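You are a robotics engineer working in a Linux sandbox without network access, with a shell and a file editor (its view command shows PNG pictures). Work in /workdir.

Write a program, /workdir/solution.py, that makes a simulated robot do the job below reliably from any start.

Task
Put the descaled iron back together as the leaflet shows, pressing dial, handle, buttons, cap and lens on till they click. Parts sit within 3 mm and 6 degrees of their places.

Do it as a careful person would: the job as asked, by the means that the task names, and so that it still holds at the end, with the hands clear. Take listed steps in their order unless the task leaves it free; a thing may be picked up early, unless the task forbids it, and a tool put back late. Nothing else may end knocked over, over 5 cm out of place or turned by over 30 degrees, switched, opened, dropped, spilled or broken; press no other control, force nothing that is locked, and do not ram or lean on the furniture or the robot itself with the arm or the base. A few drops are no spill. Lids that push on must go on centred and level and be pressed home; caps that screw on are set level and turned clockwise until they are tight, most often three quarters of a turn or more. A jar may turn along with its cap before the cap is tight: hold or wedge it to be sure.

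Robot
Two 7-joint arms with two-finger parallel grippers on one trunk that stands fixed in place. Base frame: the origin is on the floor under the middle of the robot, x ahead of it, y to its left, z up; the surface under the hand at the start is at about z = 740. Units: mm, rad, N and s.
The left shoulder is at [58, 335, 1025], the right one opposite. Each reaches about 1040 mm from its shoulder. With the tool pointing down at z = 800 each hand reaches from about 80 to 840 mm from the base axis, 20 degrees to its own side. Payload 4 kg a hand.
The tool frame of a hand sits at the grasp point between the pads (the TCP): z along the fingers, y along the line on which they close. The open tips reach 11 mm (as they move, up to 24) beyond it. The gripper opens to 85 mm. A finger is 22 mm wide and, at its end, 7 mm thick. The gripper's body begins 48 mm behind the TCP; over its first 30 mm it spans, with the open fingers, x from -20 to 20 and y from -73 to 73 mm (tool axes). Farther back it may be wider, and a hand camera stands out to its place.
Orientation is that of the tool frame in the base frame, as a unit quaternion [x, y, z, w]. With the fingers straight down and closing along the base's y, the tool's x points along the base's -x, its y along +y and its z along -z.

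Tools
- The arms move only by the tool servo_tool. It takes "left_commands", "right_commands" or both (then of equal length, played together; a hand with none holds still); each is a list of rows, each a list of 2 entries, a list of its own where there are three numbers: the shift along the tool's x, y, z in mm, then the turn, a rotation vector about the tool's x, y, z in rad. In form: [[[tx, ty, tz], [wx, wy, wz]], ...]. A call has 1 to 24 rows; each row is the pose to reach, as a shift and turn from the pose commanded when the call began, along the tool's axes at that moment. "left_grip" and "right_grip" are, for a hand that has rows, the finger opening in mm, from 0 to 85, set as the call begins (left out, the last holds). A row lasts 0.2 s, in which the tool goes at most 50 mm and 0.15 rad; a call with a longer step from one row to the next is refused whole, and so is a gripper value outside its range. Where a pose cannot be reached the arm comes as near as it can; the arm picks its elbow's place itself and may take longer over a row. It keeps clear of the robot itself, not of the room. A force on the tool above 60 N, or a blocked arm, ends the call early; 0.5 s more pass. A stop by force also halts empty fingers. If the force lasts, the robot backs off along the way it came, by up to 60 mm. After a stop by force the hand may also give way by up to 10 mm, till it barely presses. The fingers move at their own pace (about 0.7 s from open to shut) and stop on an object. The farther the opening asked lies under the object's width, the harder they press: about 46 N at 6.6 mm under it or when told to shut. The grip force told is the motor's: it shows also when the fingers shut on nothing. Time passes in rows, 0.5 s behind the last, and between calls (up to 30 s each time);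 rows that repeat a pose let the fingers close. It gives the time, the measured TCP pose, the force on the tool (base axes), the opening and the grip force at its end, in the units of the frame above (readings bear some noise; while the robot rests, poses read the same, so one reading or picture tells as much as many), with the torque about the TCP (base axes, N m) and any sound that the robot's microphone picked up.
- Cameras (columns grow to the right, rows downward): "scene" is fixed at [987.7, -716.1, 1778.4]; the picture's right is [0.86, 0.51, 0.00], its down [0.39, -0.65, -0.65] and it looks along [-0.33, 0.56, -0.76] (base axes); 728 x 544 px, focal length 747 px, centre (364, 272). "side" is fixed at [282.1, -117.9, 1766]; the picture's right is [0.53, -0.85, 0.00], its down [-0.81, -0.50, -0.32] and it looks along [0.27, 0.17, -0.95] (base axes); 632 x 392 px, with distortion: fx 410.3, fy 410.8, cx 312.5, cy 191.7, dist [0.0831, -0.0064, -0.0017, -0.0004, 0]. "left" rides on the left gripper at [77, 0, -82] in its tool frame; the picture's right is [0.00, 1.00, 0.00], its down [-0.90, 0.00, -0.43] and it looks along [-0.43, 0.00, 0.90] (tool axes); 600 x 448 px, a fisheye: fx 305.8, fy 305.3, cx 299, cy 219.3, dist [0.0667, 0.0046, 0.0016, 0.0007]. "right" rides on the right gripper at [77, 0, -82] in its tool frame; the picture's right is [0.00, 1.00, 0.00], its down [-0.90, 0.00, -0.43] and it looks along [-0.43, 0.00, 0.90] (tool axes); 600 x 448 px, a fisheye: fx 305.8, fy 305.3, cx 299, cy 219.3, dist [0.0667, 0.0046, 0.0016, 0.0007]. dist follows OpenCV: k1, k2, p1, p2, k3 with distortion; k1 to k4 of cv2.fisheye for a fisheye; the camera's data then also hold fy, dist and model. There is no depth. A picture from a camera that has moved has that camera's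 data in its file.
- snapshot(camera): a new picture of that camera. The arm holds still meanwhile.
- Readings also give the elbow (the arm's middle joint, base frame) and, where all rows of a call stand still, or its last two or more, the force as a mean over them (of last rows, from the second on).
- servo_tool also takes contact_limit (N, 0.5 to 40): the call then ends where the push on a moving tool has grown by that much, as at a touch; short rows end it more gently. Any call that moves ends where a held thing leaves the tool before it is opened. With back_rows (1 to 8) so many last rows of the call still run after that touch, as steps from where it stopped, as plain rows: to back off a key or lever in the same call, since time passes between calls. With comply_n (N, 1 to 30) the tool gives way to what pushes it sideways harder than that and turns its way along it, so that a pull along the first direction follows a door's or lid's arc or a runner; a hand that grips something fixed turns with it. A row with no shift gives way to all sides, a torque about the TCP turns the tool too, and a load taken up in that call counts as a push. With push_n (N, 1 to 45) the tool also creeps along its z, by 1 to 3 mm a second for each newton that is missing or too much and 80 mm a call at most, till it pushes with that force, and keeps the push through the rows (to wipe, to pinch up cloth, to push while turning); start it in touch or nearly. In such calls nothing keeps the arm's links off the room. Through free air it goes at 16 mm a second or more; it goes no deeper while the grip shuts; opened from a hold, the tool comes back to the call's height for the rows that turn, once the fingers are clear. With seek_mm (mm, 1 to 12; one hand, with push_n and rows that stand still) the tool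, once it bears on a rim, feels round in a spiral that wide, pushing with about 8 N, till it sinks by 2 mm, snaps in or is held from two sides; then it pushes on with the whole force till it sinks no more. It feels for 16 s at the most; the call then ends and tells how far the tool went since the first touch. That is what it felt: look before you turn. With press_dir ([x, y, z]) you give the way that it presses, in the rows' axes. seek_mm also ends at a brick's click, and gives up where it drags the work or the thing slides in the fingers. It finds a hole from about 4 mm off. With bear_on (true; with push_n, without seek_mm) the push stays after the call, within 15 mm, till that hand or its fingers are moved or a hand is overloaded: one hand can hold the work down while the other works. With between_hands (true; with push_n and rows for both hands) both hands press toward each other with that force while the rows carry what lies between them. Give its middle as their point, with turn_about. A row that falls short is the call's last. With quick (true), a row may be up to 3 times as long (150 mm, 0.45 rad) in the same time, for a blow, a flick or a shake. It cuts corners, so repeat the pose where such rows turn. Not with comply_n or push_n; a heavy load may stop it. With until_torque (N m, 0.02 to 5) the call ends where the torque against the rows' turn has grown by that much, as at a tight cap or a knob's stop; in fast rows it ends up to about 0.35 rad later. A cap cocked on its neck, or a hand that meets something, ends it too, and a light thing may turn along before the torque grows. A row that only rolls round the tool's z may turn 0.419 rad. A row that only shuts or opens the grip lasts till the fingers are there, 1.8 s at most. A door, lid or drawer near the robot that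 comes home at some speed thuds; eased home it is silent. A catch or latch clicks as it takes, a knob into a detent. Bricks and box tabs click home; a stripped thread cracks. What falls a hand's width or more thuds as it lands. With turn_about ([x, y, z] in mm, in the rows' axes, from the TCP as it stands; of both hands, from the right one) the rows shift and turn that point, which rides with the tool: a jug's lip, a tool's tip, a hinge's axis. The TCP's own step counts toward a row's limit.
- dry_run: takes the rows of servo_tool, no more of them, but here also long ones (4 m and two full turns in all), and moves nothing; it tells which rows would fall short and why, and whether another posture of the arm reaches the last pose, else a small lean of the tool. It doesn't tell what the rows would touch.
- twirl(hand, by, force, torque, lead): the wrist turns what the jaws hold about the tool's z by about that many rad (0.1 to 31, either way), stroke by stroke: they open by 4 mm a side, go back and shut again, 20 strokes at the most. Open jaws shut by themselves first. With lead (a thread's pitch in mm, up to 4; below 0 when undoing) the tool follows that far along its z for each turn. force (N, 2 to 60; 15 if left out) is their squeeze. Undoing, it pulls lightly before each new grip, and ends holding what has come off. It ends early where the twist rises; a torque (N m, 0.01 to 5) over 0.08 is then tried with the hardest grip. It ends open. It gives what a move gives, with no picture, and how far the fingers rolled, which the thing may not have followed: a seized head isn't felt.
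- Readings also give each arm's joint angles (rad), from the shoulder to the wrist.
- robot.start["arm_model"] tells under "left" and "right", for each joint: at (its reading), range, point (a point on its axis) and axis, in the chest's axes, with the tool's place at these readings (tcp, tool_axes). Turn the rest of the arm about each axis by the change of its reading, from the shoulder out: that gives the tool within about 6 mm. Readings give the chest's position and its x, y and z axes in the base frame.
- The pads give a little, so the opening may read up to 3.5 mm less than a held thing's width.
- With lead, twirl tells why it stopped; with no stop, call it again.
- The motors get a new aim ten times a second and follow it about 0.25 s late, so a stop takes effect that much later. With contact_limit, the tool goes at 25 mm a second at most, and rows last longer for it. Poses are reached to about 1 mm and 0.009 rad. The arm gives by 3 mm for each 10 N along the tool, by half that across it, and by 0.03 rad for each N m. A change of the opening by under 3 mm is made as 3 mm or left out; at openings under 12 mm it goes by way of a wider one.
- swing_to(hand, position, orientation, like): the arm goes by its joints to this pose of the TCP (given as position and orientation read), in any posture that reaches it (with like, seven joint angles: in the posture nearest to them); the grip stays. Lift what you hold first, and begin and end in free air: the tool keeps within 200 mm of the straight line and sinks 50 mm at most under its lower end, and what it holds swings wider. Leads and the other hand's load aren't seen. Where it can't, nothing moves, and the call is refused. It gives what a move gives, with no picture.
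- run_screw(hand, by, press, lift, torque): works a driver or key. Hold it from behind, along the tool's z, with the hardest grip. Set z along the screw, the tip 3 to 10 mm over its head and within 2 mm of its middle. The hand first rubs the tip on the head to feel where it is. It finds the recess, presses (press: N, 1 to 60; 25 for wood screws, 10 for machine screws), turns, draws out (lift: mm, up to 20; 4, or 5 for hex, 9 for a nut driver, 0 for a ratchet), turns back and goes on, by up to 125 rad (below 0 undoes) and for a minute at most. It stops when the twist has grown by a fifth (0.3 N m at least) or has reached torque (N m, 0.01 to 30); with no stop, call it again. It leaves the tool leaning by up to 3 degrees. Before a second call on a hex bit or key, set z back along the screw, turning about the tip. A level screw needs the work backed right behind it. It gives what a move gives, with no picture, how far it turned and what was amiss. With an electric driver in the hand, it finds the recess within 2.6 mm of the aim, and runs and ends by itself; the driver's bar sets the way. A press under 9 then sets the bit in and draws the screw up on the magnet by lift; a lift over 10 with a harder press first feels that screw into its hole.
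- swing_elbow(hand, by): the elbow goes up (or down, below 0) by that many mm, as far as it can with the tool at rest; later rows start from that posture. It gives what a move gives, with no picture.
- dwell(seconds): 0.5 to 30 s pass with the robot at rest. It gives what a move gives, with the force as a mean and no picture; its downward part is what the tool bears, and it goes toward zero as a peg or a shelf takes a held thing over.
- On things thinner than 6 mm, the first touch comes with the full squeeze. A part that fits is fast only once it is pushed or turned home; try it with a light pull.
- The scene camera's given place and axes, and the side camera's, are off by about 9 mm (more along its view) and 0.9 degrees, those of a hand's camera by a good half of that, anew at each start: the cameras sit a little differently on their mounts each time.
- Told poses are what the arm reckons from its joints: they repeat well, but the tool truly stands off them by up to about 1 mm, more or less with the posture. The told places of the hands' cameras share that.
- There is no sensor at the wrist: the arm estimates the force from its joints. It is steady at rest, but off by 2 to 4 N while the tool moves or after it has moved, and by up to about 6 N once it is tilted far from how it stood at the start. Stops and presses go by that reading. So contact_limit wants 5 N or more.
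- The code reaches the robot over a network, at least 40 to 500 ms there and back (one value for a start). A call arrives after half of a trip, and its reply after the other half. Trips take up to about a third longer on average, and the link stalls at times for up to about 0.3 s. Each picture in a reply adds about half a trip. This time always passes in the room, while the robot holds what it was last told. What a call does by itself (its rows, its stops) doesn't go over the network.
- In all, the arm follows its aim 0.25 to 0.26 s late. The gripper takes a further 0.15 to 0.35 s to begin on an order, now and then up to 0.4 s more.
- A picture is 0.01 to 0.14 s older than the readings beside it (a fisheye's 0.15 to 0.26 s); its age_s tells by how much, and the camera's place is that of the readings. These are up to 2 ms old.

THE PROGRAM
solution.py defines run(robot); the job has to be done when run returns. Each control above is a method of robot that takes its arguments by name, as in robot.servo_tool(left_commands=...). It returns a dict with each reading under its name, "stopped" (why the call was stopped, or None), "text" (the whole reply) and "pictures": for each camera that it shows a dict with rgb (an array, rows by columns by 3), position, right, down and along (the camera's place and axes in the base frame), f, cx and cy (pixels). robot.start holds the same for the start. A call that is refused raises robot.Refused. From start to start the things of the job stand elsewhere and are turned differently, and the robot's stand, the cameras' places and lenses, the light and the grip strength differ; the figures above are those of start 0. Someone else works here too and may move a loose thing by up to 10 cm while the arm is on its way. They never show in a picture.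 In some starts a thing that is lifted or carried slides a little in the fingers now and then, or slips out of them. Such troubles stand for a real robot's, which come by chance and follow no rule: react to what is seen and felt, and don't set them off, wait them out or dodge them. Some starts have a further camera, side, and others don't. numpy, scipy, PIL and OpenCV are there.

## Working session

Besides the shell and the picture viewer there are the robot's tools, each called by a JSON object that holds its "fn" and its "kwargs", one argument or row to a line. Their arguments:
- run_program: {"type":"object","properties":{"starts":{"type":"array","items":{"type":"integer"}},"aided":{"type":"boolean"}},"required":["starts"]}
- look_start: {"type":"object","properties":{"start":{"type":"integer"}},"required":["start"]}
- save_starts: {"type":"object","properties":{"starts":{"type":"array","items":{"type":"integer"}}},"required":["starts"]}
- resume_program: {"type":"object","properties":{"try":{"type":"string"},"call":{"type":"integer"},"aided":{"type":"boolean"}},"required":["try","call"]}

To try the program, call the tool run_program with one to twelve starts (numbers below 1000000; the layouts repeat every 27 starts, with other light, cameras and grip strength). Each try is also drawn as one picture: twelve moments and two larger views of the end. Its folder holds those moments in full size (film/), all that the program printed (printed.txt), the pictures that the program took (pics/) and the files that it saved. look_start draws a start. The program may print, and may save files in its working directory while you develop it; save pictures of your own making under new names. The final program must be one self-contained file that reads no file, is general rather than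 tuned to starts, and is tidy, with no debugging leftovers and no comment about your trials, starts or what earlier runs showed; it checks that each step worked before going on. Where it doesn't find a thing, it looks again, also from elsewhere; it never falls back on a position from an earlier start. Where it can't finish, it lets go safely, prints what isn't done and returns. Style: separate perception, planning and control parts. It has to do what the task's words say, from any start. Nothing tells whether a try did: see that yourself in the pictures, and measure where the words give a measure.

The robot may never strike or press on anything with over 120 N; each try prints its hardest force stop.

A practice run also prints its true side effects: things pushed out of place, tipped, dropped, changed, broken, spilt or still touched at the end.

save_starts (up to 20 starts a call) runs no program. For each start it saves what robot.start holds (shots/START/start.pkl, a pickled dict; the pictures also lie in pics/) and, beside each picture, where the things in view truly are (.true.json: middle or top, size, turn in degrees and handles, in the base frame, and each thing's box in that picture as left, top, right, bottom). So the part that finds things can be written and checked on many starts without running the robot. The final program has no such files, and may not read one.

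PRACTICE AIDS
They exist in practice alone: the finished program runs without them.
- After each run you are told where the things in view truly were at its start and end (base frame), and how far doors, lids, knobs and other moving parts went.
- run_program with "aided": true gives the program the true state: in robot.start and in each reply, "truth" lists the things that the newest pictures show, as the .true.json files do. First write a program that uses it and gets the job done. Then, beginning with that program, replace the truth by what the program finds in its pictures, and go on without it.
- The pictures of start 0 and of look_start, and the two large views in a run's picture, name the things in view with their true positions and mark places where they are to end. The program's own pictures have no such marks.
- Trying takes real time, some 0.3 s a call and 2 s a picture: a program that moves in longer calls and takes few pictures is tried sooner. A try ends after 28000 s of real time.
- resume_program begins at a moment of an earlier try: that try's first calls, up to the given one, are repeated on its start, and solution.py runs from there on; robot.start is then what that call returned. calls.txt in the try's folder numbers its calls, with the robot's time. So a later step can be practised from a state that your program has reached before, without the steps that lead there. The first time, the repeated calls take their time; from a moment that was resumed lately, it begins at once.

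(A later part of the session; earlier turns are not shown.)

```bash
cd /workdir && grep -h -B12 -A4 "blocked" runs/024_start6/log.txt | head -70 | cut -c1-260
```

```text
  held 71 [-0.  -0.  -0.1 -0.1 -2.2 -0.1] sup69 w 28.7
  track soleplate [71] True [-0.7  0.   0.   0.5  0.   3. ] sup88
  held 72 [-0.  -0.   0.  -0.1  0.6  0.4] sup68 w 28.7
  track soleplate [71, 72] True [-0.  -0.   0.1 -0.  -0.   0.2] sup85
    c356 l 7.0 w28.7 miss [ 0.2 -0.2  6.8] z-0.2 F [1 1 4]  T
  FEEL handle True calls 1 gap-0.2 off 0.0 0.0 left
  track handle [73] True [ 0.6 -0.1  0.  -1.4  0.3  0.5] sup67
    c363 l 7.0 w0.0 miss [-0.2 -0.6  9.2] z0.2 F [0 2 1]  T
    c364 l w0.0 miss [ 1.6 -2.5  7.8] z0.2 F [1 0 9] d [-0.1  0.2] r [-5 -2  0]  
    c365 l w0.0 miss [ 3.6 -4.6 16. ] z0.1 F [ 3 -1 18] d [-0.2  0.3] r [-7 -6 -3]  
    c366 l w0.0 miss [ 5.5 -6.6 23.4] z0.1 F [ 2 -2 26] d [-0.2  0.3] r [-5 -2 -3]  
    c367 l w0.0 miss [ 7.1 -8.4 30.7] z0.0 F [ 4 -4 33] d [-0.4  0.5] r [-10  -7  -4]  
    c368 l w0.0 miss [  9.3 -10.   39.3] z0.4 F [-1  4  2] d [-0.3  1.1] r [-13 -10  -5]  stops so far: 1 | stopped in row 4 (left hand): the arm was blocked; the commanded pose is now the measured one
!!! c368 Setback: the left arm stopped in row 4 (left hand): the arm was blocked; the commanded pose is now the measured one.
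    c371 l w85.0 miss [-0.   0.5 -0.7] z114.2 F [-1  1 -1]  stops so far: 1
    c374 l w85.0 miss [-0.1  0.4  0.2] z115.1 F [0 3 0]  stops so far: 1
    c377 l w85.0 miss [ 0.8  0.3 -0.4] z84.5 F [-1  2  1]  stops so far: 1
    c380 l w85.0 miss [-0.1 -1.  -0.8] z34.2 F [2 2 0]  stops so far: 1
--
    c396 r w85.0 miss [ 0.2 -0.8 -0.4] z34.6 F [ 0  1 -1]  stops so far: 1
    c399 r w85.0 miss [ 0.8  1.1 -0.9] z114.0 F [1 1 1]  stops so far: 1
STOCK [74, 83] 57s sole 727,54/-80 leaf 927,-48/13 rack 607,-31/-82 butt 671,-342/0 butt 621,-422/0 lens 496,-299/0 cap 769,-331/0
    c402 r w85.0 miss [ 0.1 -0.4 -0.2] z114.7 F [ 2  1 -1]  stops so far: 1
    c403 l w85.0 miss [-0.3 -0.4 -0.5] z61.5 F [1 1 2]  stops so far: 1
    c404 l w0.0 miss [-0.4  0.1 -0.9] z21.1 F [ 0  2 -1]  stops so far: 1
  track handle [84] True [ 0.5  0.3  0.  -1.1 -0.1  1.8] sup68
    c407 l 7.0 w0.0 miss [-0.2 -0.1  9.2] z0.2 F [0 1 3]  stops so far: 1 | T
    c408 l w0.0 miss [ 2.  -2.3  7.7] z0.1 F [ 1  0 10] d [ 0.2 -0.1] r [-5 -4  2]  stops so far: 1
    c409 l w0.0 miss [ 4.  -4.6 16.2] z0.1 F [ 2 -1 18] d [ 0.1 -0.1] r [-6 -8  0]  stops so far: 1
    c410 l w0.0 miss [ 6.  -6.7 24.8] z-0.0 F [ 5 -3 26] d [-0.1  0.1] r [-10 -13   0]  stops so far: 1
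    c411 l w0.0 miss [ 8.  -8.8 32.8] z-0.0 F [ 5 -4 34] d [-0.1  0.2] r [-12 -12  -1]  stops so far: 1
    c412 l w0.0 miss [ 10.8 -10.5  41.1] z0.1 F [-1  2  3] d [0.6 0.7] r [-11 -15  -3]  stops so far: 2 | stopped in row 4 (left hand): the arm was blocked; the commanded pose is now the measured one
!!! c412 Setback: the left arm stopped in row 4 (left hand): the arm was blocked; the commanded pose is now the measured one.
    c415 l w84.7 miss [-0.3  0.5 -0.9] z114.0 F [1 1 0]  stops so far: 2
    c418 l w84.7 miss [-0.7 -0.2 -1.1] z113.9 F [-1  1  0]  stops so far: 2
    c421 l w85.0 miss [ 1.  -0.7 -0.5] z84.4 F [0 2 2]  stops so far: 2
    c424 l w84.7 miss [-0.1  0.1  0.1] z35.0 F [0 2 0]  stops so far: 2
--
    c440 r w85.0 miss [ 0.3  0.9 -0.8] z34.1 F [ 1  0 -2]  stops so far: 2
    c443 r w85.0 miss [ 0.5 -0.7 -0.6] z114.3 F [2 1 0]  stops so far: 2
STOCK [85, 94] 71s sole 727,54/-80 leaf 926,-44/13 rack 607,-31/-82 butt 672,-342/0 butt 621,-422/0 lens 496,-299/0 cap 769,-331/0
    c446 r w84.7 miss [-0.2  0.4 -0.8] z114.1 F [ 2  1 -2]  stops so far: 2
    c447 l w84.7 miss [ 0.6  0.  -0.7] z61.3 F [0 2 1]  stops so far: 2
    c448 l w0.0 miss [ 0.5  0.3 -0.4] z21.6 F [-1  2  0]  stops so far: 2
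  track handle [95] True [ 0.4  0.2  0.  -2.2  0.3 -3.6] sup70
    c451 l 7.0 w0.0 miss [ 1.  -0.   9.3] z0.3 F [0 3 2]  stops so far: 2 | T
    c452 l w0.0 miss [ 2.7 -2.3  7.7] z0.2 F [ 1  1 10] d [-0.2 -0.1] r [-4  0  0]  stops so far: 2
    c453 l w0.0 miss [ 4.7 -4.4 15.6] z0.2 F [ 2  0 18] d [-0.2 -0.1] r [-4 -3 -1]  stops so far: 2
    c454 l w0.0 miss [ 6.6 -6.3 23.5] z0.1 F [ 2 -1 25] d [-0.3  0.1] r [-7 -6 -1]  stops so far: 2
    c455 l w0.0 miss [ 8.6 -8.5 31.8] z0.1 F [ 2 -2 34] d [-0.4  0.1] r [-4 -9 -2]  stops so far: 2
    c456 l w0.0 miss [10.2 -9.8 39.8] z0.3 F [-1  3  3] d [-0.7  0.9] r [ -7 -10  -2]  stops so far: 3 | stopped in row 4 (left hand): the arm was blocked; the commanded pose is now the measured one
!!! c456 Setback: the left arm stopped in row 4 (left hand): the arm was blocked; the commanded pose is now the measured one.
    c459 l w85.0 miss [-0.2  0.4 -1.3] z113.6 F [-1  1  0]  stops so far: 3
    c462 l w85.0 miss [-0.5 -0.9 -0.1] z114.8 F [ 2  2 -1]  stops so far: 3
    c465 l w85.0 miss [ 0.   0.  -0.4] z84.5 F [-2  2 -1]  stops so far: 3
    c468 l w85.0 miss [-0.4 -0.2 -0.2] z34.7 F [1 1 1]  stops so far: 3
--
    c487 r w84.7 miss [-0.1 -0.4 -0.6] z114.3 F [ 2  1 -1]  stops so far: 3
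STOCK [96, 105] 86s sole 727,54/-80 leaf 926,-44/13 rack 607,-31/-82 butt 672,-342/0 butt 621,-422/0 lens 496,-299/0 cap 769,-331/0
    c490 r w85.0 miss [ 0.2 -0.4 -0.3] z114.6 F [ 1  0 -2]  stops so far: 3
    c491 swing_elbow []
    c492 l w85.0 miss [1.5 0.9 0.1] z62.1 F [ 1  2 -1]  stops so far: 3
    c493 l w0.0 miss [ 0.8 -0.  -0.2] z21.8 F [0 2 0]  stops so far: 3
  track handle [106] True [ 0.3 -0.1 -0.  -2.   0.2 -2.1] sup71
    c496 l 7.0 w0.0 miss [0.2 0.8 9.4] z0.4 F [-1  2  2]  stops so far: 3 | T
    c497 l w0.0 miss [ 2.1 -1.4  7.7] z0.3 F [0 1 9] d [ 0.  -0.1] r [ 4 -2 -2]  stops so far: 3
    c498 l w0.0 miss [ 4.1 -3.7 16.2] z0.3 F [ 0  0 18] d [-0.1 -0.1] r [ 1 -7  0]  stops so far: 3
    c499 l w0.0 miss [ 6.  -5.6 23.8] z0.2 F [ 0 -1 26] d [-0.2  0.1] r [-4 -9 -2]  stops so far: 3
    c500 l w0.0 miss [ 7.8 -7.5 31.6] z0.2 F [ 0 -2 35] d [-0.3  0.2] r [ -1 -13  -2]  stops so far: 3
    c501 l w0.0 miss [ 9.7 -8.8 39.3] z0.6 F [-2  3  4] d [-0.2  0.9] r [ -6 -13  -3]  stops so far: 4 | stopped in row 4 (left hand): the arm was blocked; the commanded pose is now the measured one
```

```bash
cd /workdir && cat src/30_perception.py src/32_search.py; cat dev/d4.py; nproc; free -g
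```

```text
# ======================================================================================
# Perception: fitting shapes to the edges in the hand cameras' pictures
# ======================================================================================

NOMINAL_MOUNT = frame((77, 0, -82), rot_y(np.radians(-25.5)) @ rot_z(QUARTER))
TO_TINT = np.float32([[1 / 3, 1, 0], [1 / 3, -1, 1], [1 / 3, 0, -1]])

# How far a pose may be off (x, y, z in mm, then the three turns in rad); zero holds that axis.
MOUNT_PLAY = (5, 5, 5, 0.012, 0.012, 0.012)
ARM_PLAY = (0.5, 0.5, 0.5, 0.001, 0.001, 0.001)
ON_TABLE = (6, 6, 0, 0, 0, 0.1)
FIXED = (0,) * 6


class Body:
    """Something rigid, posed in its parent's frame or, without a parent, in the base frame."""

    def __init__(self, kind, pose, parent=None):
        self.kind, self.taken_from = kind, None
        self.put(pose, parent)

    def put(self, pose, parent=None):
        self.pose, self.seat, self.parent = pose, pose, parent

    def world(self, view=None):
        return self.pose if self.parent is None else self.parent.world(view) @ self.pose

    def chain(self):
        return [self] + (self.parent.chain() if self.parent else [])


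def clearance(points, bodies):
    """How near the points, given in the base frame, come to any of the bodies."""
    return min((body.kind.shape.distance(apply(inverse(body.world()), points)).min() for body in bodies), default=np.inf)


class Tool(Body):
    """A hand's tool frame, which stands wherever it stood for the given view."""

    def world(self, view=None):
        return view.pose


class Eye(Body):
    """A hand's camera; its pose on the tool is calibrated from the pictures."""

    def __init__(self):
        super().__init__(None, NOMINAL_MOUNT, Tool(None, None))
        self.table_tint = None


class View:
    """A fisheye picture and the tool pose from which it was taken."""

    kind = None

    def __init__(self, eye, picture, width):
        axes = np.column_stack([picture["right"], picture["down"], picture["along"]])
        self.pose = frame(picture["position"], Rotation.from_matrix(axes).as_matrix()) @ inverse(NOMINAL_MOUNT)
        self.eye, self.gripper = eye, gripper_at(round(min(width, 85)))
        self.focal = np.array([picture["f"], picture["fy"]])
        self.centre = np.array([picture["cx"], picture["cy"]])
        self.bend = np.r_[np.array(picture["dist"])[3::-1], 1]
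        self.rgb = np.asarray(picture["rgb"], np.float32) / 255
        self.lab = cv2.GaussianBlur(cv2.cvtColor(self.rgb, cv2.COLOR_RGB2Lab), (0, 0), 0.6)

    @cached_property
    def tint(self):
        return np.log(cv2.GaussianBlur(self.rgb, (0, 0), 1) + 0.02) @ TO_TINT

    def pose_of(self, body):
        """The body's pose in the camera's frame."""
        return inverse(self.eye.world(self)) @ body.world(self)

    def project(self, points):
        radius = np.maximum(np.hypot(points[..., 0], points[..., 1]), 1e-9)
        angle = np.arctan2(radius, points[..., 2])
        return points[..., :2] * (angle * np.polyval(self.bend, angle ** 2) / radius)[..., None] * self.focal + self.centre

    def rays(self, pixels):
        """The directions, in the camera's frame, in which these pixels look."""
        bent, angles = (pixels - self.centre) / self.focal, np.linspace(0, 1.5, 300)
        angle = np.interp(np.linalg.norm(bent, axis=-1, keepdims=True), angles * np.polyval(self.bend, angles ** 2), angles)
        return np.concatenate([unit(bent) * np.sin(angle), np.cos(angle)], axis=-1)

    def contains(self, pixels, margin=3):
        return ((pixels > margin) & (pixels < np.array(self.lab.shape[1::-1]) - 1 - margin)).all(-1)

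    def unhidden(self, points, others):
        """Which points (in the camera's frame) are in the picture, and behind neither the gripper nor the others."""
        seen = self.contains(self.project(points))
        seen[seen] = ~self.gripper.hides(apply(self.eye.pose, points[seen]), self.eye.pose[:3, 3], 1.0)
        lifted = points - 0.8 * unit(points)
        for other in others:
            if seen.any():
                into = inverse(self.pose_of(other))
                seen[seen] = ~other.kind.shape.hides(apply(into, lifted[seen]), into[:3, 3])
        return seen

    def unexplained(self, known):
        """A picture that is 1 where neither the gripper nor a known thing shows."""
        rows, columns = self.lab.shape[:2]
        pixels = np.mgrid[1.5:columns:4, 1.5:rows:4].T
        free = self.unhidden(2000 * self.rays(pixels).reshape(-1, 3), known).reshape(pixels.shape[:2])
        return cv2.resize(cv2.erode(free.astype(np.float32), np.ones((3, 3))), (columns, rows))


def sample(picture, pixels, interpolation=cv2.INTER_LINEAR):
    return cv2.remap(picture, pixels.astype(np.float32), None, interpolation, borderMode=cv2.BORDER_REPLICATE)


class Outline:
    """The edge samples of one body that one view should show, and where the picture has them."""

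    def __init__(self, view, body, others):
        self.view, self.body = view, body
        shape, pose = body.kind.shape, view.pose_of(body)
        index = shape.seen_from(inverse(pose)[:3, 3])
        index = index[view.unhidden(apply(pose, shape.points[index]), [other for other in others if other is not body])]
        self.points = shape.points[index]
        self.pixels = view.project(apply(pose, self.points))
        self.along = unit(view.project(apply(pose, self.points + 0.1 * shape.tangents[index])) - self.pixels)
        self.across = self.along[:, ::-1] * (-1, 1)
        self.offsets = self.weights = np.zeros(len(index))
        self.stray = shape.roughness * view.focal[0] / np.linalg.norm(pose[:3, 3])

    def contrast(self, radius):
        """The colour step across each sample, at every half pixel up to the radius."""
        steps = np.arange(-radius - 1, radius + 1.01, 0.5)
        line = self.pixels[:, None] + steps[:, None] * self.across[:, None]
        profile = np.mean([sample(self.view.lab, line + k * self.along[:, None], cv2.INTER_CUBIC) for k in (-1.5, 0, 1.5)], 0)
        return steps[1:-1], np.linalg.norm(profile[:, 2:] - profile[:, :-2], axis=2)

    def snap(self, radius):
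        """Lets each sample find a strong edge near it."""
        radius += round(2 * self.stray) / 2
        steps, contrast = self.contrast(radius)
        before, middle, after = contrast[:, :-2], contrast[:, 1:-1], contrast[:, 2:]
        score = np.where((middle >= before) & (middle > after), middle * np.exp(-(steps[1:-1] / radius) ** 2), 0)
        best = np.arange(len(score)), score.argmax(1)
        bend = np.minimum(before[best] - 2 * middle[best] + after[best], -1e-6)
        self.offsets = np.clip(steps[1:-1][best[1]] + 0.25 * (before[best] - after[best]) / bend, -radius, radius)
        self.weights = np.clip((middle[best] - 1.5) / 5, 0, 1) * (score[best] > 0)

    def slide(self, radius):
        """Lets the outline as a whole find its edges, from farther off."""
        steps, contrast = self.contrast(radius)
        shifts = np.mgrid[-radius:radius + 1, -radius:radius + 1].reshape(2, -1).T
        shifts = shifts[np.hypot(*shifts.T) <= radius]
        columns = np.rint(2 * (self.across @ shifts.T - steps[0])).astype(int)
        strength = cv2.blur(np.minimum(contrast, 8), (5, 1))
        self.offsets = self.across @ shifts[np.take_along_axis(strength, columns, 1).sum(0).argmax()]
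        self.weights = np.ones(len(self.points))

    def moved(self):
        """How far each sample has moved across its edge since the outline was laid out."""
        pixels = self.view.project(apply(self.view.pose_of(self.body), self.points))
        return ((pixels - self.pixels) * self.across).sum(1)

    def slopes(self, node, play):
        """How the samples move across their edges with each axis of the node's pose, in units of its play."""
        pose, columns = node.pose, []
        for step in np.diag(play):
            node.pose = pose @ twist(1e-3 * step)
            columns.append(1e3 * self.moved())
        node.pose = pose
        return np.column_stack(columns)


def outlines(views, bodies, others):
    laid_out = [Outline(view, body, others) for view in views for body in bodies]
    return [outline for outline in laid_out if len(outline.points) >= 8]


def play_of(body, play):
    return np.array(play) * (1, 1, 1, 1, 1, body.kind.turns != ANY_WAY)


def fit(views, play, others=(), radii=(4, 2.5, 1.5)):
    """Moves the bodies and cameras in play, {node: how far it may be off}, till their edges lie on those pictured."""
    nodes = list(play)
    bodies = [node for node in nodes if node.kind]
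    starts = [node.pose for node in nodes]
    state = np.zeros(6 * len(nodes))
    for radius in radii:
        found = outlines(views, bodies, {*others, *bodies})
        if not found:
            return
        slopes = []
        for outline in found:
            outline.slide(radius) if radius > 5 else outline.snap(radius)
            acting = outline.body.chain() + [outline.view, outline.view.eye]
            slopes.append(np.hstack([outline.slopes(node, play[node]) if node in acting else np.zeros((len(outline.points), 6))
                                     for node in nodes]))
        slopes, step = np.vstack(slopes), np.zeros(len(state))
        offsets = np.concatenate([outline.offsets for outline in found])
        weights = np.concatenate([outline.weights * 8 / np.sqrt(len(outline.points)) for outline in found])
        stray = np.concatenate([np.full(len(outline.points), outline.stray) for outline in found])
        for attempt in range(8):
            scale = 2 * stray + radius / min(attempt + 1, 5)
            robust = weights / (1 + stray ** 2) / (1 + ((offsets - slopes @ step) / scale) ** 2)
            weighted = slopes.T * robust
            step = np.linalg.solve(weighted @ slopes + np.eye(len(state)), weighted @ offsets - state)
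        state += step
        for node, start, change in zip(nodes, starts, state.reshape(-1, 6)):
            node.pose = start @ twist(change * play[node])


def edge_support(views, bodies, others=()):
    """The share of the bodies' edges that the pictures bear out."""
    hits = []
    for outline in outlines(views, bodies, {*others, *bodies}):
        outline.snap(1.5)
        hits += list(outline.weights * (abs(outline.offsets) < 1 + outline.stray))
    return float(np.mean(hits)) if hits else 0.0


# ======================================================================================
# Perception: finding things by their colour and outline
# ======================================================================================

CELL = 2.0
WORK_AREA = np.array([[320.0, -580.0], [940.0, 580.0]])
TABLE_SPREAD = (0.2, 0.04, 0.05)
LEAST_MATCH, FAIR_MATCH, LEAST_SUPPORT, LEAST_SCORE = 0.12, 0.3, 0.28, 0.65


def level_grid(area, z, cell=CELL):
    """Points on a level plane, indexed by x and then y."""
    x, y = np.mgrid[area[0, 0]:area[1, 0]:cell, area[0, 1]:area[1, 1]:cell]
    return np.stack([x, y, np.full(x.shape, z)], axis=-1)


def around(pose, distance):
    return pose[:2, 3] + np.array([[-distance], [distance]])


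def measure_table_tint(views):
    """The table's colour as this camera shows it: the middle one of all that it sees there."""
    tints = []
    for view in views:
        points = apply(inverse(view.eye.world(view)), level_grid(WORK_AREA + [[100], [-90]], TABLE, 10).reshape(-1, 3))
        column, row = view.project(points[view.unhidden(points, ())]).astype(int).T
        tints.append(view.tint[row, column])
    return np.median(np.vstack(tints), axis=0)


def bell(offsets, spread):
    return np.exp(-0.5 * ((offsets / np.float32(spread)) ** 2).sum(-1))


@lru_cache(32)
def tableness(view):
    """How well each pixel matches the table around it, whose sheen and shade vary from place to place."""
    small = cv2.resize(view.tint, None, fx=0.25, fy=0.25, interpolation=cv2.INTER_AREA)
    local = view.eye.table_tint
    for spread in ((0.5, 0.12, 0.2), (0.25, 0.06, 0.08)):
        weight = bell(small - local, spread)[..., None]
        blurred = cv2.GaussianBlur(np.dstack([small * weight, weight]), (0, 0), 7)
        local = (blurred[..., :3] + 0.01 * view.eye.table_tint) / (blurred[..., 3:] + 0.01)
    return bell(view.tint - cv2.resize(local, view.tint.shape[1::-1]), TABLE_SPREAD)


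def likeness(view, look):
    """How much more each pixel looks like the thing than like the table."""
    saturated = np.minimum((view.eye.table_tint + np.float32(look.tint)) @ np.linalg.inv(TO_TINT), 0) @ TO_TINT
    thing = bell(view.tint - saturated, look.spread)
    return thing / (thing + 3 * tableness(view) + 0.15)


def mosaic(views, look, points, known):
    """The likeness at points of a level plane, averaged over the views that see them."""
    total, weights = np.zeros((2, *points.shape[:2]), np.float32)
    for view in views:
        local = apply(inverse(view.eye.world(view)), points)
        pixels = view.project(local)
        weight = sample(view.unexplained(known), pixels) * view.contains(pixels) * (300 / np.linalg.norm(local, axis=-1)) ** 3
        total += weight * sample(likeness(view, look), pixels)
        weights += weight
    return total / (weights + 0.02)


def paint(picture, outline, corner, value):
    """Fills a convex outline in a picture of a level grid that begins at the corner."""
    cv2.fillConvexPoly(picture, np.rint((outline[:, :2] - corner) / CELL)[:, ::-1].astype(np.int32), value)


def stencil(kind, yaw):
    """Weights that favour the thing's footprint and penalise a band around it."""
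    half = int((kind.shape.reach + 16) / CELL)
    inside = np.zeros((2 * half + 1,) * 2, np.uint8)
    for solid in kind.shape.solids[:1 if kind is LEAFLET else None]:
        if solid.low[0, 2] <= kind.look.height:
            paint(inside, solid.low @ rot_z(yaw).T, -half * CELL, 1)
    apart = cv2.distanceTransform(1 - inside, cv2.DIST_L2, 3) * CELL
    band = (apart > 4) & (apart < 15)
    return (inside / inside.sum() - band / band.sum()).astype(np.float32)


def candidates(kind, look, views, area, floor, known):
    """Level poses at which colour and footprint match, from the five likeliest places, each with its match."""
    pad = int((kind.shape.reach + 16) / CELL)
    points = level_grid(area + [[-pad * CELL], [pad * CELL]], floor + look.height)
    picture = mosaic(views, look, points, known)
    steps = 1 if kind.turns == ANY_WAY else int(np.clip(kind.shape.reach / 4, 12, 30)) * 2 // kind.turns
    yaws = np.arange(steps) * 2 * np.pi / kind.turns / steps
    match = np.stack([cv2.filter2D(picture, -1, stencil(kind, yaw))[pad:-pad, pad:-pad].ravel() for yaw in yaws])
    places = points[pad:-pad, pad:-pad, :2].reshape(-1, 2)
    for _ in range(5):
        near = np.linalg.norm(places - places[match.max(0).argmax()], axis=1) < 12 + kind.shape.reach / 3
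        peaks = match[:, near].max(1)
        enough = np.maximum(max(0.7 * peaks.max(), LEAST_MATCH), 0.92 * np.maximum(np.roll(peaks, 1), np.roll(peaks, -1)))
        for k in np.argsort(-peaks):
            if peaks[k] > enough[k]:
                yield level(*places[near][match[k, near].argmax()], floor, yaws[k]), peaks[k]
        match[:, near] = -1


def best_views(body, views, known, count=3):
    """The nearest views that show most of the body."""
    corners = body.kind.shape.corners[::3]
    shares = [view.unhidden(apply(view.pose_of(body), corners), known).mean() for view in views]
    shown = [view for view, share in zip(views, shares) if share > 0.75 * max(shares)]
    return sorted(shown, key=lambda view: np.linalg.norm(view.pose_of(body)[:3, 3]))[:count]


def find(group, views, known, area=WORK_AREA, floor=TABLE, guesses=()):
    """Looks for the group's first body, which carries the others, and puts it there. Tells whether it was found.

    It tries where the body was last seen, the guesses, and where its colour shows."""
    body, best_pose, best_score = group[0], group[0].pose, 0.0
    look = BUILT_UP if any(part.kind is SKIRT for part in group[1:]) else body.kind.look
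    play = {part: FIXED for part in group} | {body: play_of(body, ON_TABLE)}
    guesses = [(pose, FAIR_MATCH) for pose in (body.pose, *guesses) if pose is not None]
    for pose, match in guesses + list(candidates(body.kind, look, views, area, floor, known)):
        if match + 0.85 < best_score:
            continue
        body.pose, supports, changes = pose, [], []
        for view in best_views(body, views, known):
            body.pose = pose
            fit([view], play, known, (14, 7, 3, 2))
            supports.append(edge_support([view], group, known))
            changes.append(untwist(inverse(pose) @ body.pose))
        if supports and np.mean(supports) > LEAST_SUPPORT and match + np.mean(supports) > best_score:
            best_pose, best_score = pose @ twist(np.median(changes, axis=0)), match + np.mean(supports)
    body.pose = best_pose
    return best_score > LEAST_SCORE


def find_ends(body, guesses, views, known):
    """Slides a long thing along its y, from each guess, to where its edges fit best; its colour hardly tells that."""
    poses, supports = [guess @ frame((0, y, 0)) for guess in guesses for y in range(-200, 201, 4)], []
    for body.pose in poses:
        supports.append(edge_support(views, [body], known))
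    body.pose = poses[np.argmax(supports)]
exec(open('/workdir/dev/lib.py').read())
cal=pickle.load(open('/workdir/dev/cal.pkl','rb'))
for s in map(int,sys.argv[1:]):
    t0=time.time(); eyes,V,B=survey_data(s); b=Bench(list(eyes.values())); b.take_stock(V); out=[]
    for t in b.things:
        if t.kind is LEAFLET: out.append('leaf %s'%(None if t.pose is None else (t.pose[:2,3].round().tolist(),round(np.degrees(yaw_of(t.pose)))),)); continue
        if t.chain()[-1].pose is None: out.append(t.kind.name+' MISSING'); continue
        T=min([x for x in B if x.kind is t.kind],key=lambda x:np.linalg.norm((x.pose-t.world())[:2,3])); d=np.linalg.norm((T.pose-t.world())[:2,3])
        a=0 if t.kind.turns==ANY_WAY else abs(np.degrees(wrap((yaw_of(T.pose)-yaw_of(t.world()))*t.kind.turns)/t.kind.turns))
        if d>2.2 or a>2: out.append('%s %.1f mm %.0f deg'%(t.kind.name,d,a))
    print(s,'%ds'%(time.time()-t0),'dM %.1f'%max(np.linalg.norm((eyes[h].pose-cal[s][0][h])[:3,3]) for h in HANDS),out,flush=True)
2
               total        used        free      shared  buff/cache   available
Mem:               3           0           3           0           0           3
Swap:              0           0           0
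```

```bash
cd /workdir && grep -n -B7 -A3 -i "left the\|leaves the\|slipped\|no longer\|lost" runs/0{1,2}*/log.txt | grep -v "STOCK" | cut -c1-230 | head -80; grep -h "^!!!" runs/02*/log.txt | sed 's/c[0-9]* //' | sort | uniq -c | sort -rn | cut -c1-200
```

```text
runs/018_start3/log.txt-61-    c131 l 7.0 w60.3 miss [0.  0.5 9.5] z0.5 F [0 0 2]  T
runs/018_start3/log.txt-62-  PRESS skirt x-5 gap0.5 click False left tilt-14 c122
runs/018_start3/log.txt-63-## tank right cost5 tilt-21 early0 c132 t248
runs/018_start3/log.txt-64-  track tank [30] True [-0.  -0.   0.  -0.1  0.2  1.8] sup88
runs/018_start3/log.txt-65-  track tank [30, 31] True [ 0.2  0.  -0.1 -0.4  0.5  0.1] sup82
runs/018_start3/log.txt-66-    c140 r 7.0 w85.3 miss [0.4 0.  0. ] z0.0 F [ 1 -2  0]  
runs/018_start3/log.txt-67-    c141 r w70.8 miss [0.3 0.2 0.2] z0.2 F [ 1 -2  0]  
runs/018_start3/log.txt:68:    c142 r w60.3 miss [-0.2 -0.2  0. ] z45.0 F [ 0 -1 -1]  stopped in row 2 (right hand): the held thing left the tool; the commanded pose is now the measured one
runs/018_start3/log.txt:69:!!! c142 Setback: the right arm stopped in row 2 (right hand): the held thing left the tool; the commanded pose is now the measured one.
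runs/018_start3/log.txt-71-## tank right cost5 tilt-21 early0 c176 t329
runs/018_start3/log.txt-72-    c178 swing_elbow []
--
runs/024_start10/log.txt-100-  track skirt [31] True [-1.5  0.   0.7 -0.2  1.6  0. ] sup28
runs/024_start10/log.txt-101-    c168 l 7.0 w60.4 miss [ 0.4  0.5 27.8] z18.8 F [0 0 1]  T
runs/024_start10/log.txt-102-    c169 l w60.7 miss [ 2.2 -0.3  7.3] z18.3 F [ 0 -1  9] d [ 0.2 -0.1] r [ 2 -4  0]  
runs/024_start10/log.txt-103-    c170 l w58.4 miss [ 4.4 -1.2 14.9] z18.2 F [ 0 -1 18] d [ 0.8 -0.3] r [ 0 -3  0]  
runs/024_start10/log.txt-104-    c171 l w58.4 miss [ 5.9 -1.9 20.8] z16.9 F [-1  1 24] d [ 0.9 -0.4] r [ 7 -4 -1]  
runs/024_start10/log.txt-105-    c172 l w59.1 miss [ 7.5 -2.8 27.7] z15.8 F [-2  1 33] d [ 1.1 -0.6] r [ 9 -3  0]  
runs/024_start10/log.txt-106-    c173 l w68.6 miss [-0.2 -6.3 22.3] z2.5 F [-8 -2 27] d [-8.1 -3.5] r [ 9 27 -6]  
runs/024_start10/log.txt:107:    c174 l w62.0 miss [0.2 0.  0.1] z2.6 F [ 0 -1 -2] d [-0.2 -0.5] r [ 2 -1  1]  stopped in row 3 (left hand): the held thing left the tool; the commanded pose is now the measured one
runs/024_start10/log.txt:108:!!! c174 Setback: the left arm stopped in row 3 (left hand): the held thing left the tool; the commanded pose is now the measured one.
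runs/024_start10/log.txt-111-  track skirt [50] True [ 0.5  0.1 -0.3  0.3  0.  -2.5] sup83
--
runs/024_start12/log.txt-97-STEP heel rest c212
runs/024_start12/log.txt-98-## heel rest left cost17 tilt-21 early0 c212 t457
runs/024_start12/log.txt-99-  track heel rest [48] True [ 0.8 -0.3  0.   0.1  0.   1.2] sup51
runs/024_start12/log.txt-100-  track heel rest [48, 49] True [ 0.1  0.2  0.  -0.1 -0.   0.4] sup41
runs/024_start12/log.txt-101-    c220 l 7.0 w58.3 miss [ 0.  -0.2 -0.5] z-0.5 F [-2  0  0]  
runs/024_start12/log.txt-102-    c221 l w44.0 miss [-0.1 -0.2 -0.1] z-0.1 F [-2 -1  0]  
runs/024_start12/log.txt-103-  held 50 [-0.3 -0.1  0.3  0.1 -2.5 -2.1] sup46 w 44.0
runs/024_start12/log.txt:104:    c225 l w0.3 miss [189.3 143.1   0.5] z145.8 F [-2 -1 -1]  stopped in row 4 (left hand): the held thing left the tool; the commanded pose is now the measured one
runs/024_start12/log.txt:105:!!! c225 Setback: the left arm stopped in row 4 (left hand): the held thing left the tool; the commanded pose is now the measured one.
runs/024_start12/log.txt-106-    c245 swing_elbow []
runs/024_start12/log.txt-108-STEP heel rest c260
--
runs/025_start6/log.txt-1-    c3 swing_elbow []
runs/025_start6/log.txt-3-    c37 l w0.0 miss [2.5 0.9 8.2] z808.4 F [1 4 9] SHORT 
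runs/025_start6/log.txt:4:    c39 l 7.0 w0.0 miss [ 1.4  0.5 37.5] z28.5 F [0 2 1]  stopped in row 4 (left hand): the held thing left the tool; the commanded pose is now the measured one
runs/025_start6/log.txt-5-Traceback (most recent call last):
runs/025_start6/log.txt-6-  File "solution.py", line 1737, in run
runs/025_start6/log.txt-7-    try: _run(Spy(robot))
--
runs/025_start6/log.txt-18-  File "solution.py", line 1240, in feel_down
runs/025_start6/log.txt-19-    if self.servo(rows, bearing=True, contact_limit=force):
runs/025_start6/log.txt-20-       ~~~~~~~~~~^^^^^^^^^^^^^^^^^^^^^^^^^^^^^^^^^^^^^^^^^
runs/025_start6/log.txt-21-  File "solution.py", line 1652, in servo
runs/025_start6/log.txt-22-    ok=_servo(self,poses,grip,bearing,**o); return ok
runs/025_start6/log.txt-23-  File "solution.py", line 1178, in servo
runs/025_start6/log.txt-24-    raise Setback(f"the {self.hand} arm {stopped}")
runs/025_start6/log.txt:25:<run_path>.Setback: the left arm stopped in row 4 (left hand): the held thing left the tool; the commanded pose is now the measured one
runs/025_start6/log.txt-26-
runs/025_start6/log.txt:27:!!! c39 <run_path>.Setback: the left arm stopped in row 4 (left hand): the held thing left the tool; the commanded pose is now the measured one
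runs/025_start6/log.txt-28-END c39 t102 cpu41 rss472
     13 !!! Setback: the left arm stopped in row 4 (left hand): the arm was blocked; the commanded pose is now the measured one.
      6 !!! Setback: no hand can press the cap.
      5 !!! Setback: the right arm stopped in row 4 (right hand): the arm was blocked; the commanded pose is now the measured one.
      4 !!! Setback: the rod is nowhere to be seen.
      3 !!! Setback: the handle does not go home.
      3 !!! Not done: handle, button, button, rod, lens, cap.
      2 !!! The iron is back together.
      2 !!! Setback: the rod meets something over its guide.
      1 !!! Setback: the thermostat is not where it was.
      1 !!! Setback: the tank is not where it was.
      1 !!! Setback: the skirt is not where it was.
      1 !!! Setback: the left arm stopped in row 4 (left hand): the held thing left the tool; the commanded pose is now the measured one.
      1 !!! Setback: the left arm stopped in row 3 (left hand): the held thing left the tool; the commanded pose is now the measured one.
      1 !!! Setback: the button is not where it was.
      1 !!! Not done: thermostat, seal, skirt, tank, heel rest, dial, pump, pump, handle, button, button, rod, lens, cap.
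      1 !!! Not done: rod, lens, cap.
      1 !!! Not done: cap.
      1 !!! <run_path>.Setback: the left arm stopped in row 4 (left hand): the held thing left the tool; the commanded pose is now the measured one
```

```bash
cd /workdir && sed -n 72,125p runs/024_start10/log.txt | cut -c1-200; sed -n 104,112p runs/024_start12/log.txt | cut -c1-300; grep STOCK runs/024_start12/log.txt | head -2
```

```text
  FEEL seal True calls 7 gap1.4 off -0.3 0.5 left
  track seal [25] True [ 0.1 -0.3  0.  -0.6  0.  -1.3] sup74
    c129 l 7.0 w0.0 miss [ 0.9  0.5 10.2] z1.2 F [1 0 0]  T
    c130 l w0.0 miss [ 2.3 -0.8  6.6] z0.0 F [ 0 -1  9] d [-0.3 -0.8] r [1 4 0]  
    c131 l w0.0 miss [ 0.4 -0.2  0.5] z0.5 F [ 1 -1  3] d [-0.5 -0.7] r [ 2 -1  0]  
    c132 l 7.0 w0.0 miss [ 0.9 -0.5  9.2] z0.2 F [0 0 0]  T
  PRESS seal x0 gap0.2 click False left tilt-7 c124
STEP skirt c133
## skirt left cost17 tilt-14 early6 c133 t246
  track skirt [26] True [ 0.1 -0.9  0.  -0.1  0.  -0.4] sup94
  track skirt [26, 27] True [ 0.1  0.3 -0.2  0.5  0.3  0.8] sup82
    c140 l 7.0 w65.7 miss [-0.3  0.2  0.1] z0.1 F [ 1 -1  1]  
    c141 l w51.5 miss [-0.2  0.3  0.3] z0.3 F [ 1  0 -1]  
  held 28 [-0.7  0.1  0.2 -2.7  3.9  1.9] sup75 w 51.5
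  held 29 [-0.1 -0.1 -0.2 -0.8  9.7  0.8] sup79 w 51.5
  track soleplate [29] True [-0.6 -0.2  0.  -0.1  0.6 -4.2] sup64
  held 30 [ 0.   0.   0.  -0.1 -1.7  0.4] sup77 w 51.5
  track soleplate [29, 30] True [ 0.  -0.2 -0.6 -0.1 -0.4  2.4] sup70
    c152 l 7.0 w51.5 miss [-0.1 -0.2 14.4] z20.4 F [ 0 -1 -2]  T
    c153 l w51.2 miss [ 1.4 -1.3  5.9] z17.2 F [ 0 -2  4] d [-0.3 -0.1] r [10  0 -3]  
    c154 l w51.2 miss [ 2.5 -1.8 11.5] z15.1 F [ 0 -2 10] d [-0.1 -0.1] r [ 8  0 -1]  
    c155 l w51.2 miss [ 2.9 -2.1 14.3] z14.2 F [ 0 -1 13] d [ 0.  -0.2] r [12  4  3]  
    c156 l w51.2 miss [ 3.6 -2.4 18.4] z14.0 F [-2 -1 19] d [ 0.  -0.1] r [10  2  1]  
    c157 l w51.2 miss [ 3.7 -2.4 19. ] z13.8 F [-3  0 21] d [ 0.  -0.1] r [8 2 1]  
    c158 l w51.2 miss [ 3.6 -2.2 18.5] z13.7 F [-2  0 20] d [0. 0.] r [ 6  2 -1]  
    c159 l w51.2 miss [ 3.6 -2.1 18. ] z13.4 F [-2 -1 20] d [0.  0.1] r [ 4  4 -1]  
    c160 l w51.2 miss [-0.6  0.   0.2] z13.6 F [ 0 -2  0] d [-0.5  0.2] r [ 4  4 -1]  
  FEEL skirt True calls 9 gap13.6 off -0.0 0.0 left
  track skirt [31] True [-1.5  0.   0.7 -0.2  1.6  0. ] sup28
    c168 l 7.0 w60.4 miss [ 0.4  0.5 27.8] z18.8 F [0 0 1]  T
    c169 l w60.7 miss [ 2.2 -0.3  7.3] z18.3 F [ 0 -1  9] d [ 0.2 -0.1] r [ 2 -4  0]  
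    c170 l w58.4 miss [ 4.4 -1.2 14.9] z18.2 F [ 0 -1 18] d [ 0.8 -0.3] r [ 0 -3  0]  
    c171 l w58.4 miss [ 5.9 -1.9 20.8] z16.9 F [-1  1 24] d [ 0.9 -0.4] r [ 7 -4 -1]  
    c172 l w59.1 miss [ 7.5 -2.8 27.7] z15.8 F [-2  1 33] d [ 1.1 -0.6] r [ 9 -3  0]  
    c173 l w68.6 miss [-0.2 -6.3 22.3] z2.5 F [-8 -2 27] d [-8.1 -3.5] r [ 9 27 -6]  
    c174 l w62.0 miss [0.2 0.  0.1] z2.6 F [ 0 -1 -2] d [-0.2 -0.5] r [ 2 -1  1]  stopped in row 3 (left hand): the held thing left the tool; the commanded pose is now the measured one
!!! c174 Setback: the left arm stopped in row 3 (left hand): the held thing left the tool; the commanded pose is now the measured one.
STOCK [32, 41] 78s dial 522,-96/0 sole 662,83/94 hand 515,388/-78 leaf 851,164/0 tank 756,-126/111 heel 649,462/-89 rack 544,13/-85 butt 631,-104/0 butt 460,142/0 lens MISSING cap 623,-170/0
STOCK [32, 49] 66s dial 522,-96/0 sole 662,83/94 hand 515,388/-78 leaf 851,164/0 tank 756,-126/111 heel 649,462/-89 rack 544,13/-85 butt 631,-104/0 butt 460,142/0 lens MISSING cap 623,-171/0
  track skirt [50] True [ 0.5  0.1 -0.3  0.3  0.  -2.5] sup83
    c238 l 7.0 w60.4 miss [ 0.  -0.   9.2] z0.2 F [0 0 2]  T
    c239 l w60.7 miss [ 2.  -0.9  7.6] z-0.0 F [-2  1 10] d [ 0.3 -0.1] r [1 1 0]  
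    c240 l w60.4 miss [-0.1 -0.   0.3] z0.3 F [ 0 -1  1] d [-0.1  0. ] r [-4 -1  2]  
    c241 l 7.0 w60.4 miss [ 0.2 -0.   9.3] z0.3 F [-1  1  0]  T
  PRESS skirt x-5 gap0.3 click False left tilt-7 c233
STEP tank c242
## tank right cost3 tilt-21 early0 c242 t497
  track tank [51] True [ 0.4 -0.4  0.   0.2  0.1  1. ] sup81
  track tank [51, 52] True [-0.2  0.1 -0.6 -0.3  0.2 -1.3] sup83
    c250 r 7.0 w84.8 miss [ 0.5 -1.1 -0.3] z-0.3 F [ 0 -2  2]  
    c251 r w71.3 miss [ 0.4 -0.9  0.5] z0.5 F [ 1 -2  2]  
  held 53 [-0.2  0.3  0.3 -0.2  1.7 -1.7] sup85 w 71.3
  held 54 [-0.1  0.1 -0.1 -0.1 -0.9 -0.4] sup83 w 71.3
  track soleplate [54] True [ 1.3 -0.8  0.  -0.1 -0.  -0.2] sup82
    c225 l w0.3 miss [189.3 143.1   0.5] z145.8 F [-2 -1 -1]  stopped in row 4 (left hand): the held thing left the tool; the commanded pose is now the measured one
!!! c225 Setback: the left arm stopped in row 4 (left hand): the held thing left the tool; the commanded pose is now the measured one.
    c245 swing_elbow []
STOCK [51, 60] 1709s dial 673,-147/0 sole 695,58/88 hand 492,264/92 leaf 812,55/5 heel 773,360/-96 rack 436,-29/-81 butt 568,-192/0 butt 585,-335/0 lens 458,-240/0 cap 506,-294/0
STEP heel rest c260
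## heel rest left cost16 tilt-21 early0 c260 t553
    c262 swing_elbow []
  track heel rest [61] True [ 0.5 -0.3  0.   0.1 -0.1  0.5] sup54
  track heel rest [61, 62] True [ 0.   0.1  0.1  0.1 -0.   1.4] sup43
STOCK [0, 11] 210s dial 673,-147/0 skir 597,355/-94 sole 696,58/87 hand 492,264/92 leaf 813,55/5 tank 546,31/-165 heel 776,358/-96 rack 436,-29/-81 seal 601,196/0 butt 568,-192/0 butt 585,-336/0 ther 401,-253/142 lens 458,-241/0 cap 506,-294/0
STOCK [14, 23] 52s dial 673,-147/0 skir 597,355/-94 sole 696,59/87 hand 492,264/92 leaf 812,55/5 tank 546,31/-165 heel 776,358/-96 rack 435,-29/-81 seal 601,196/0 butt 568,-192/0 butt 585,-336/0 ther 406,-161/135 lens 458,-241/0 cap 505,-294/0
```

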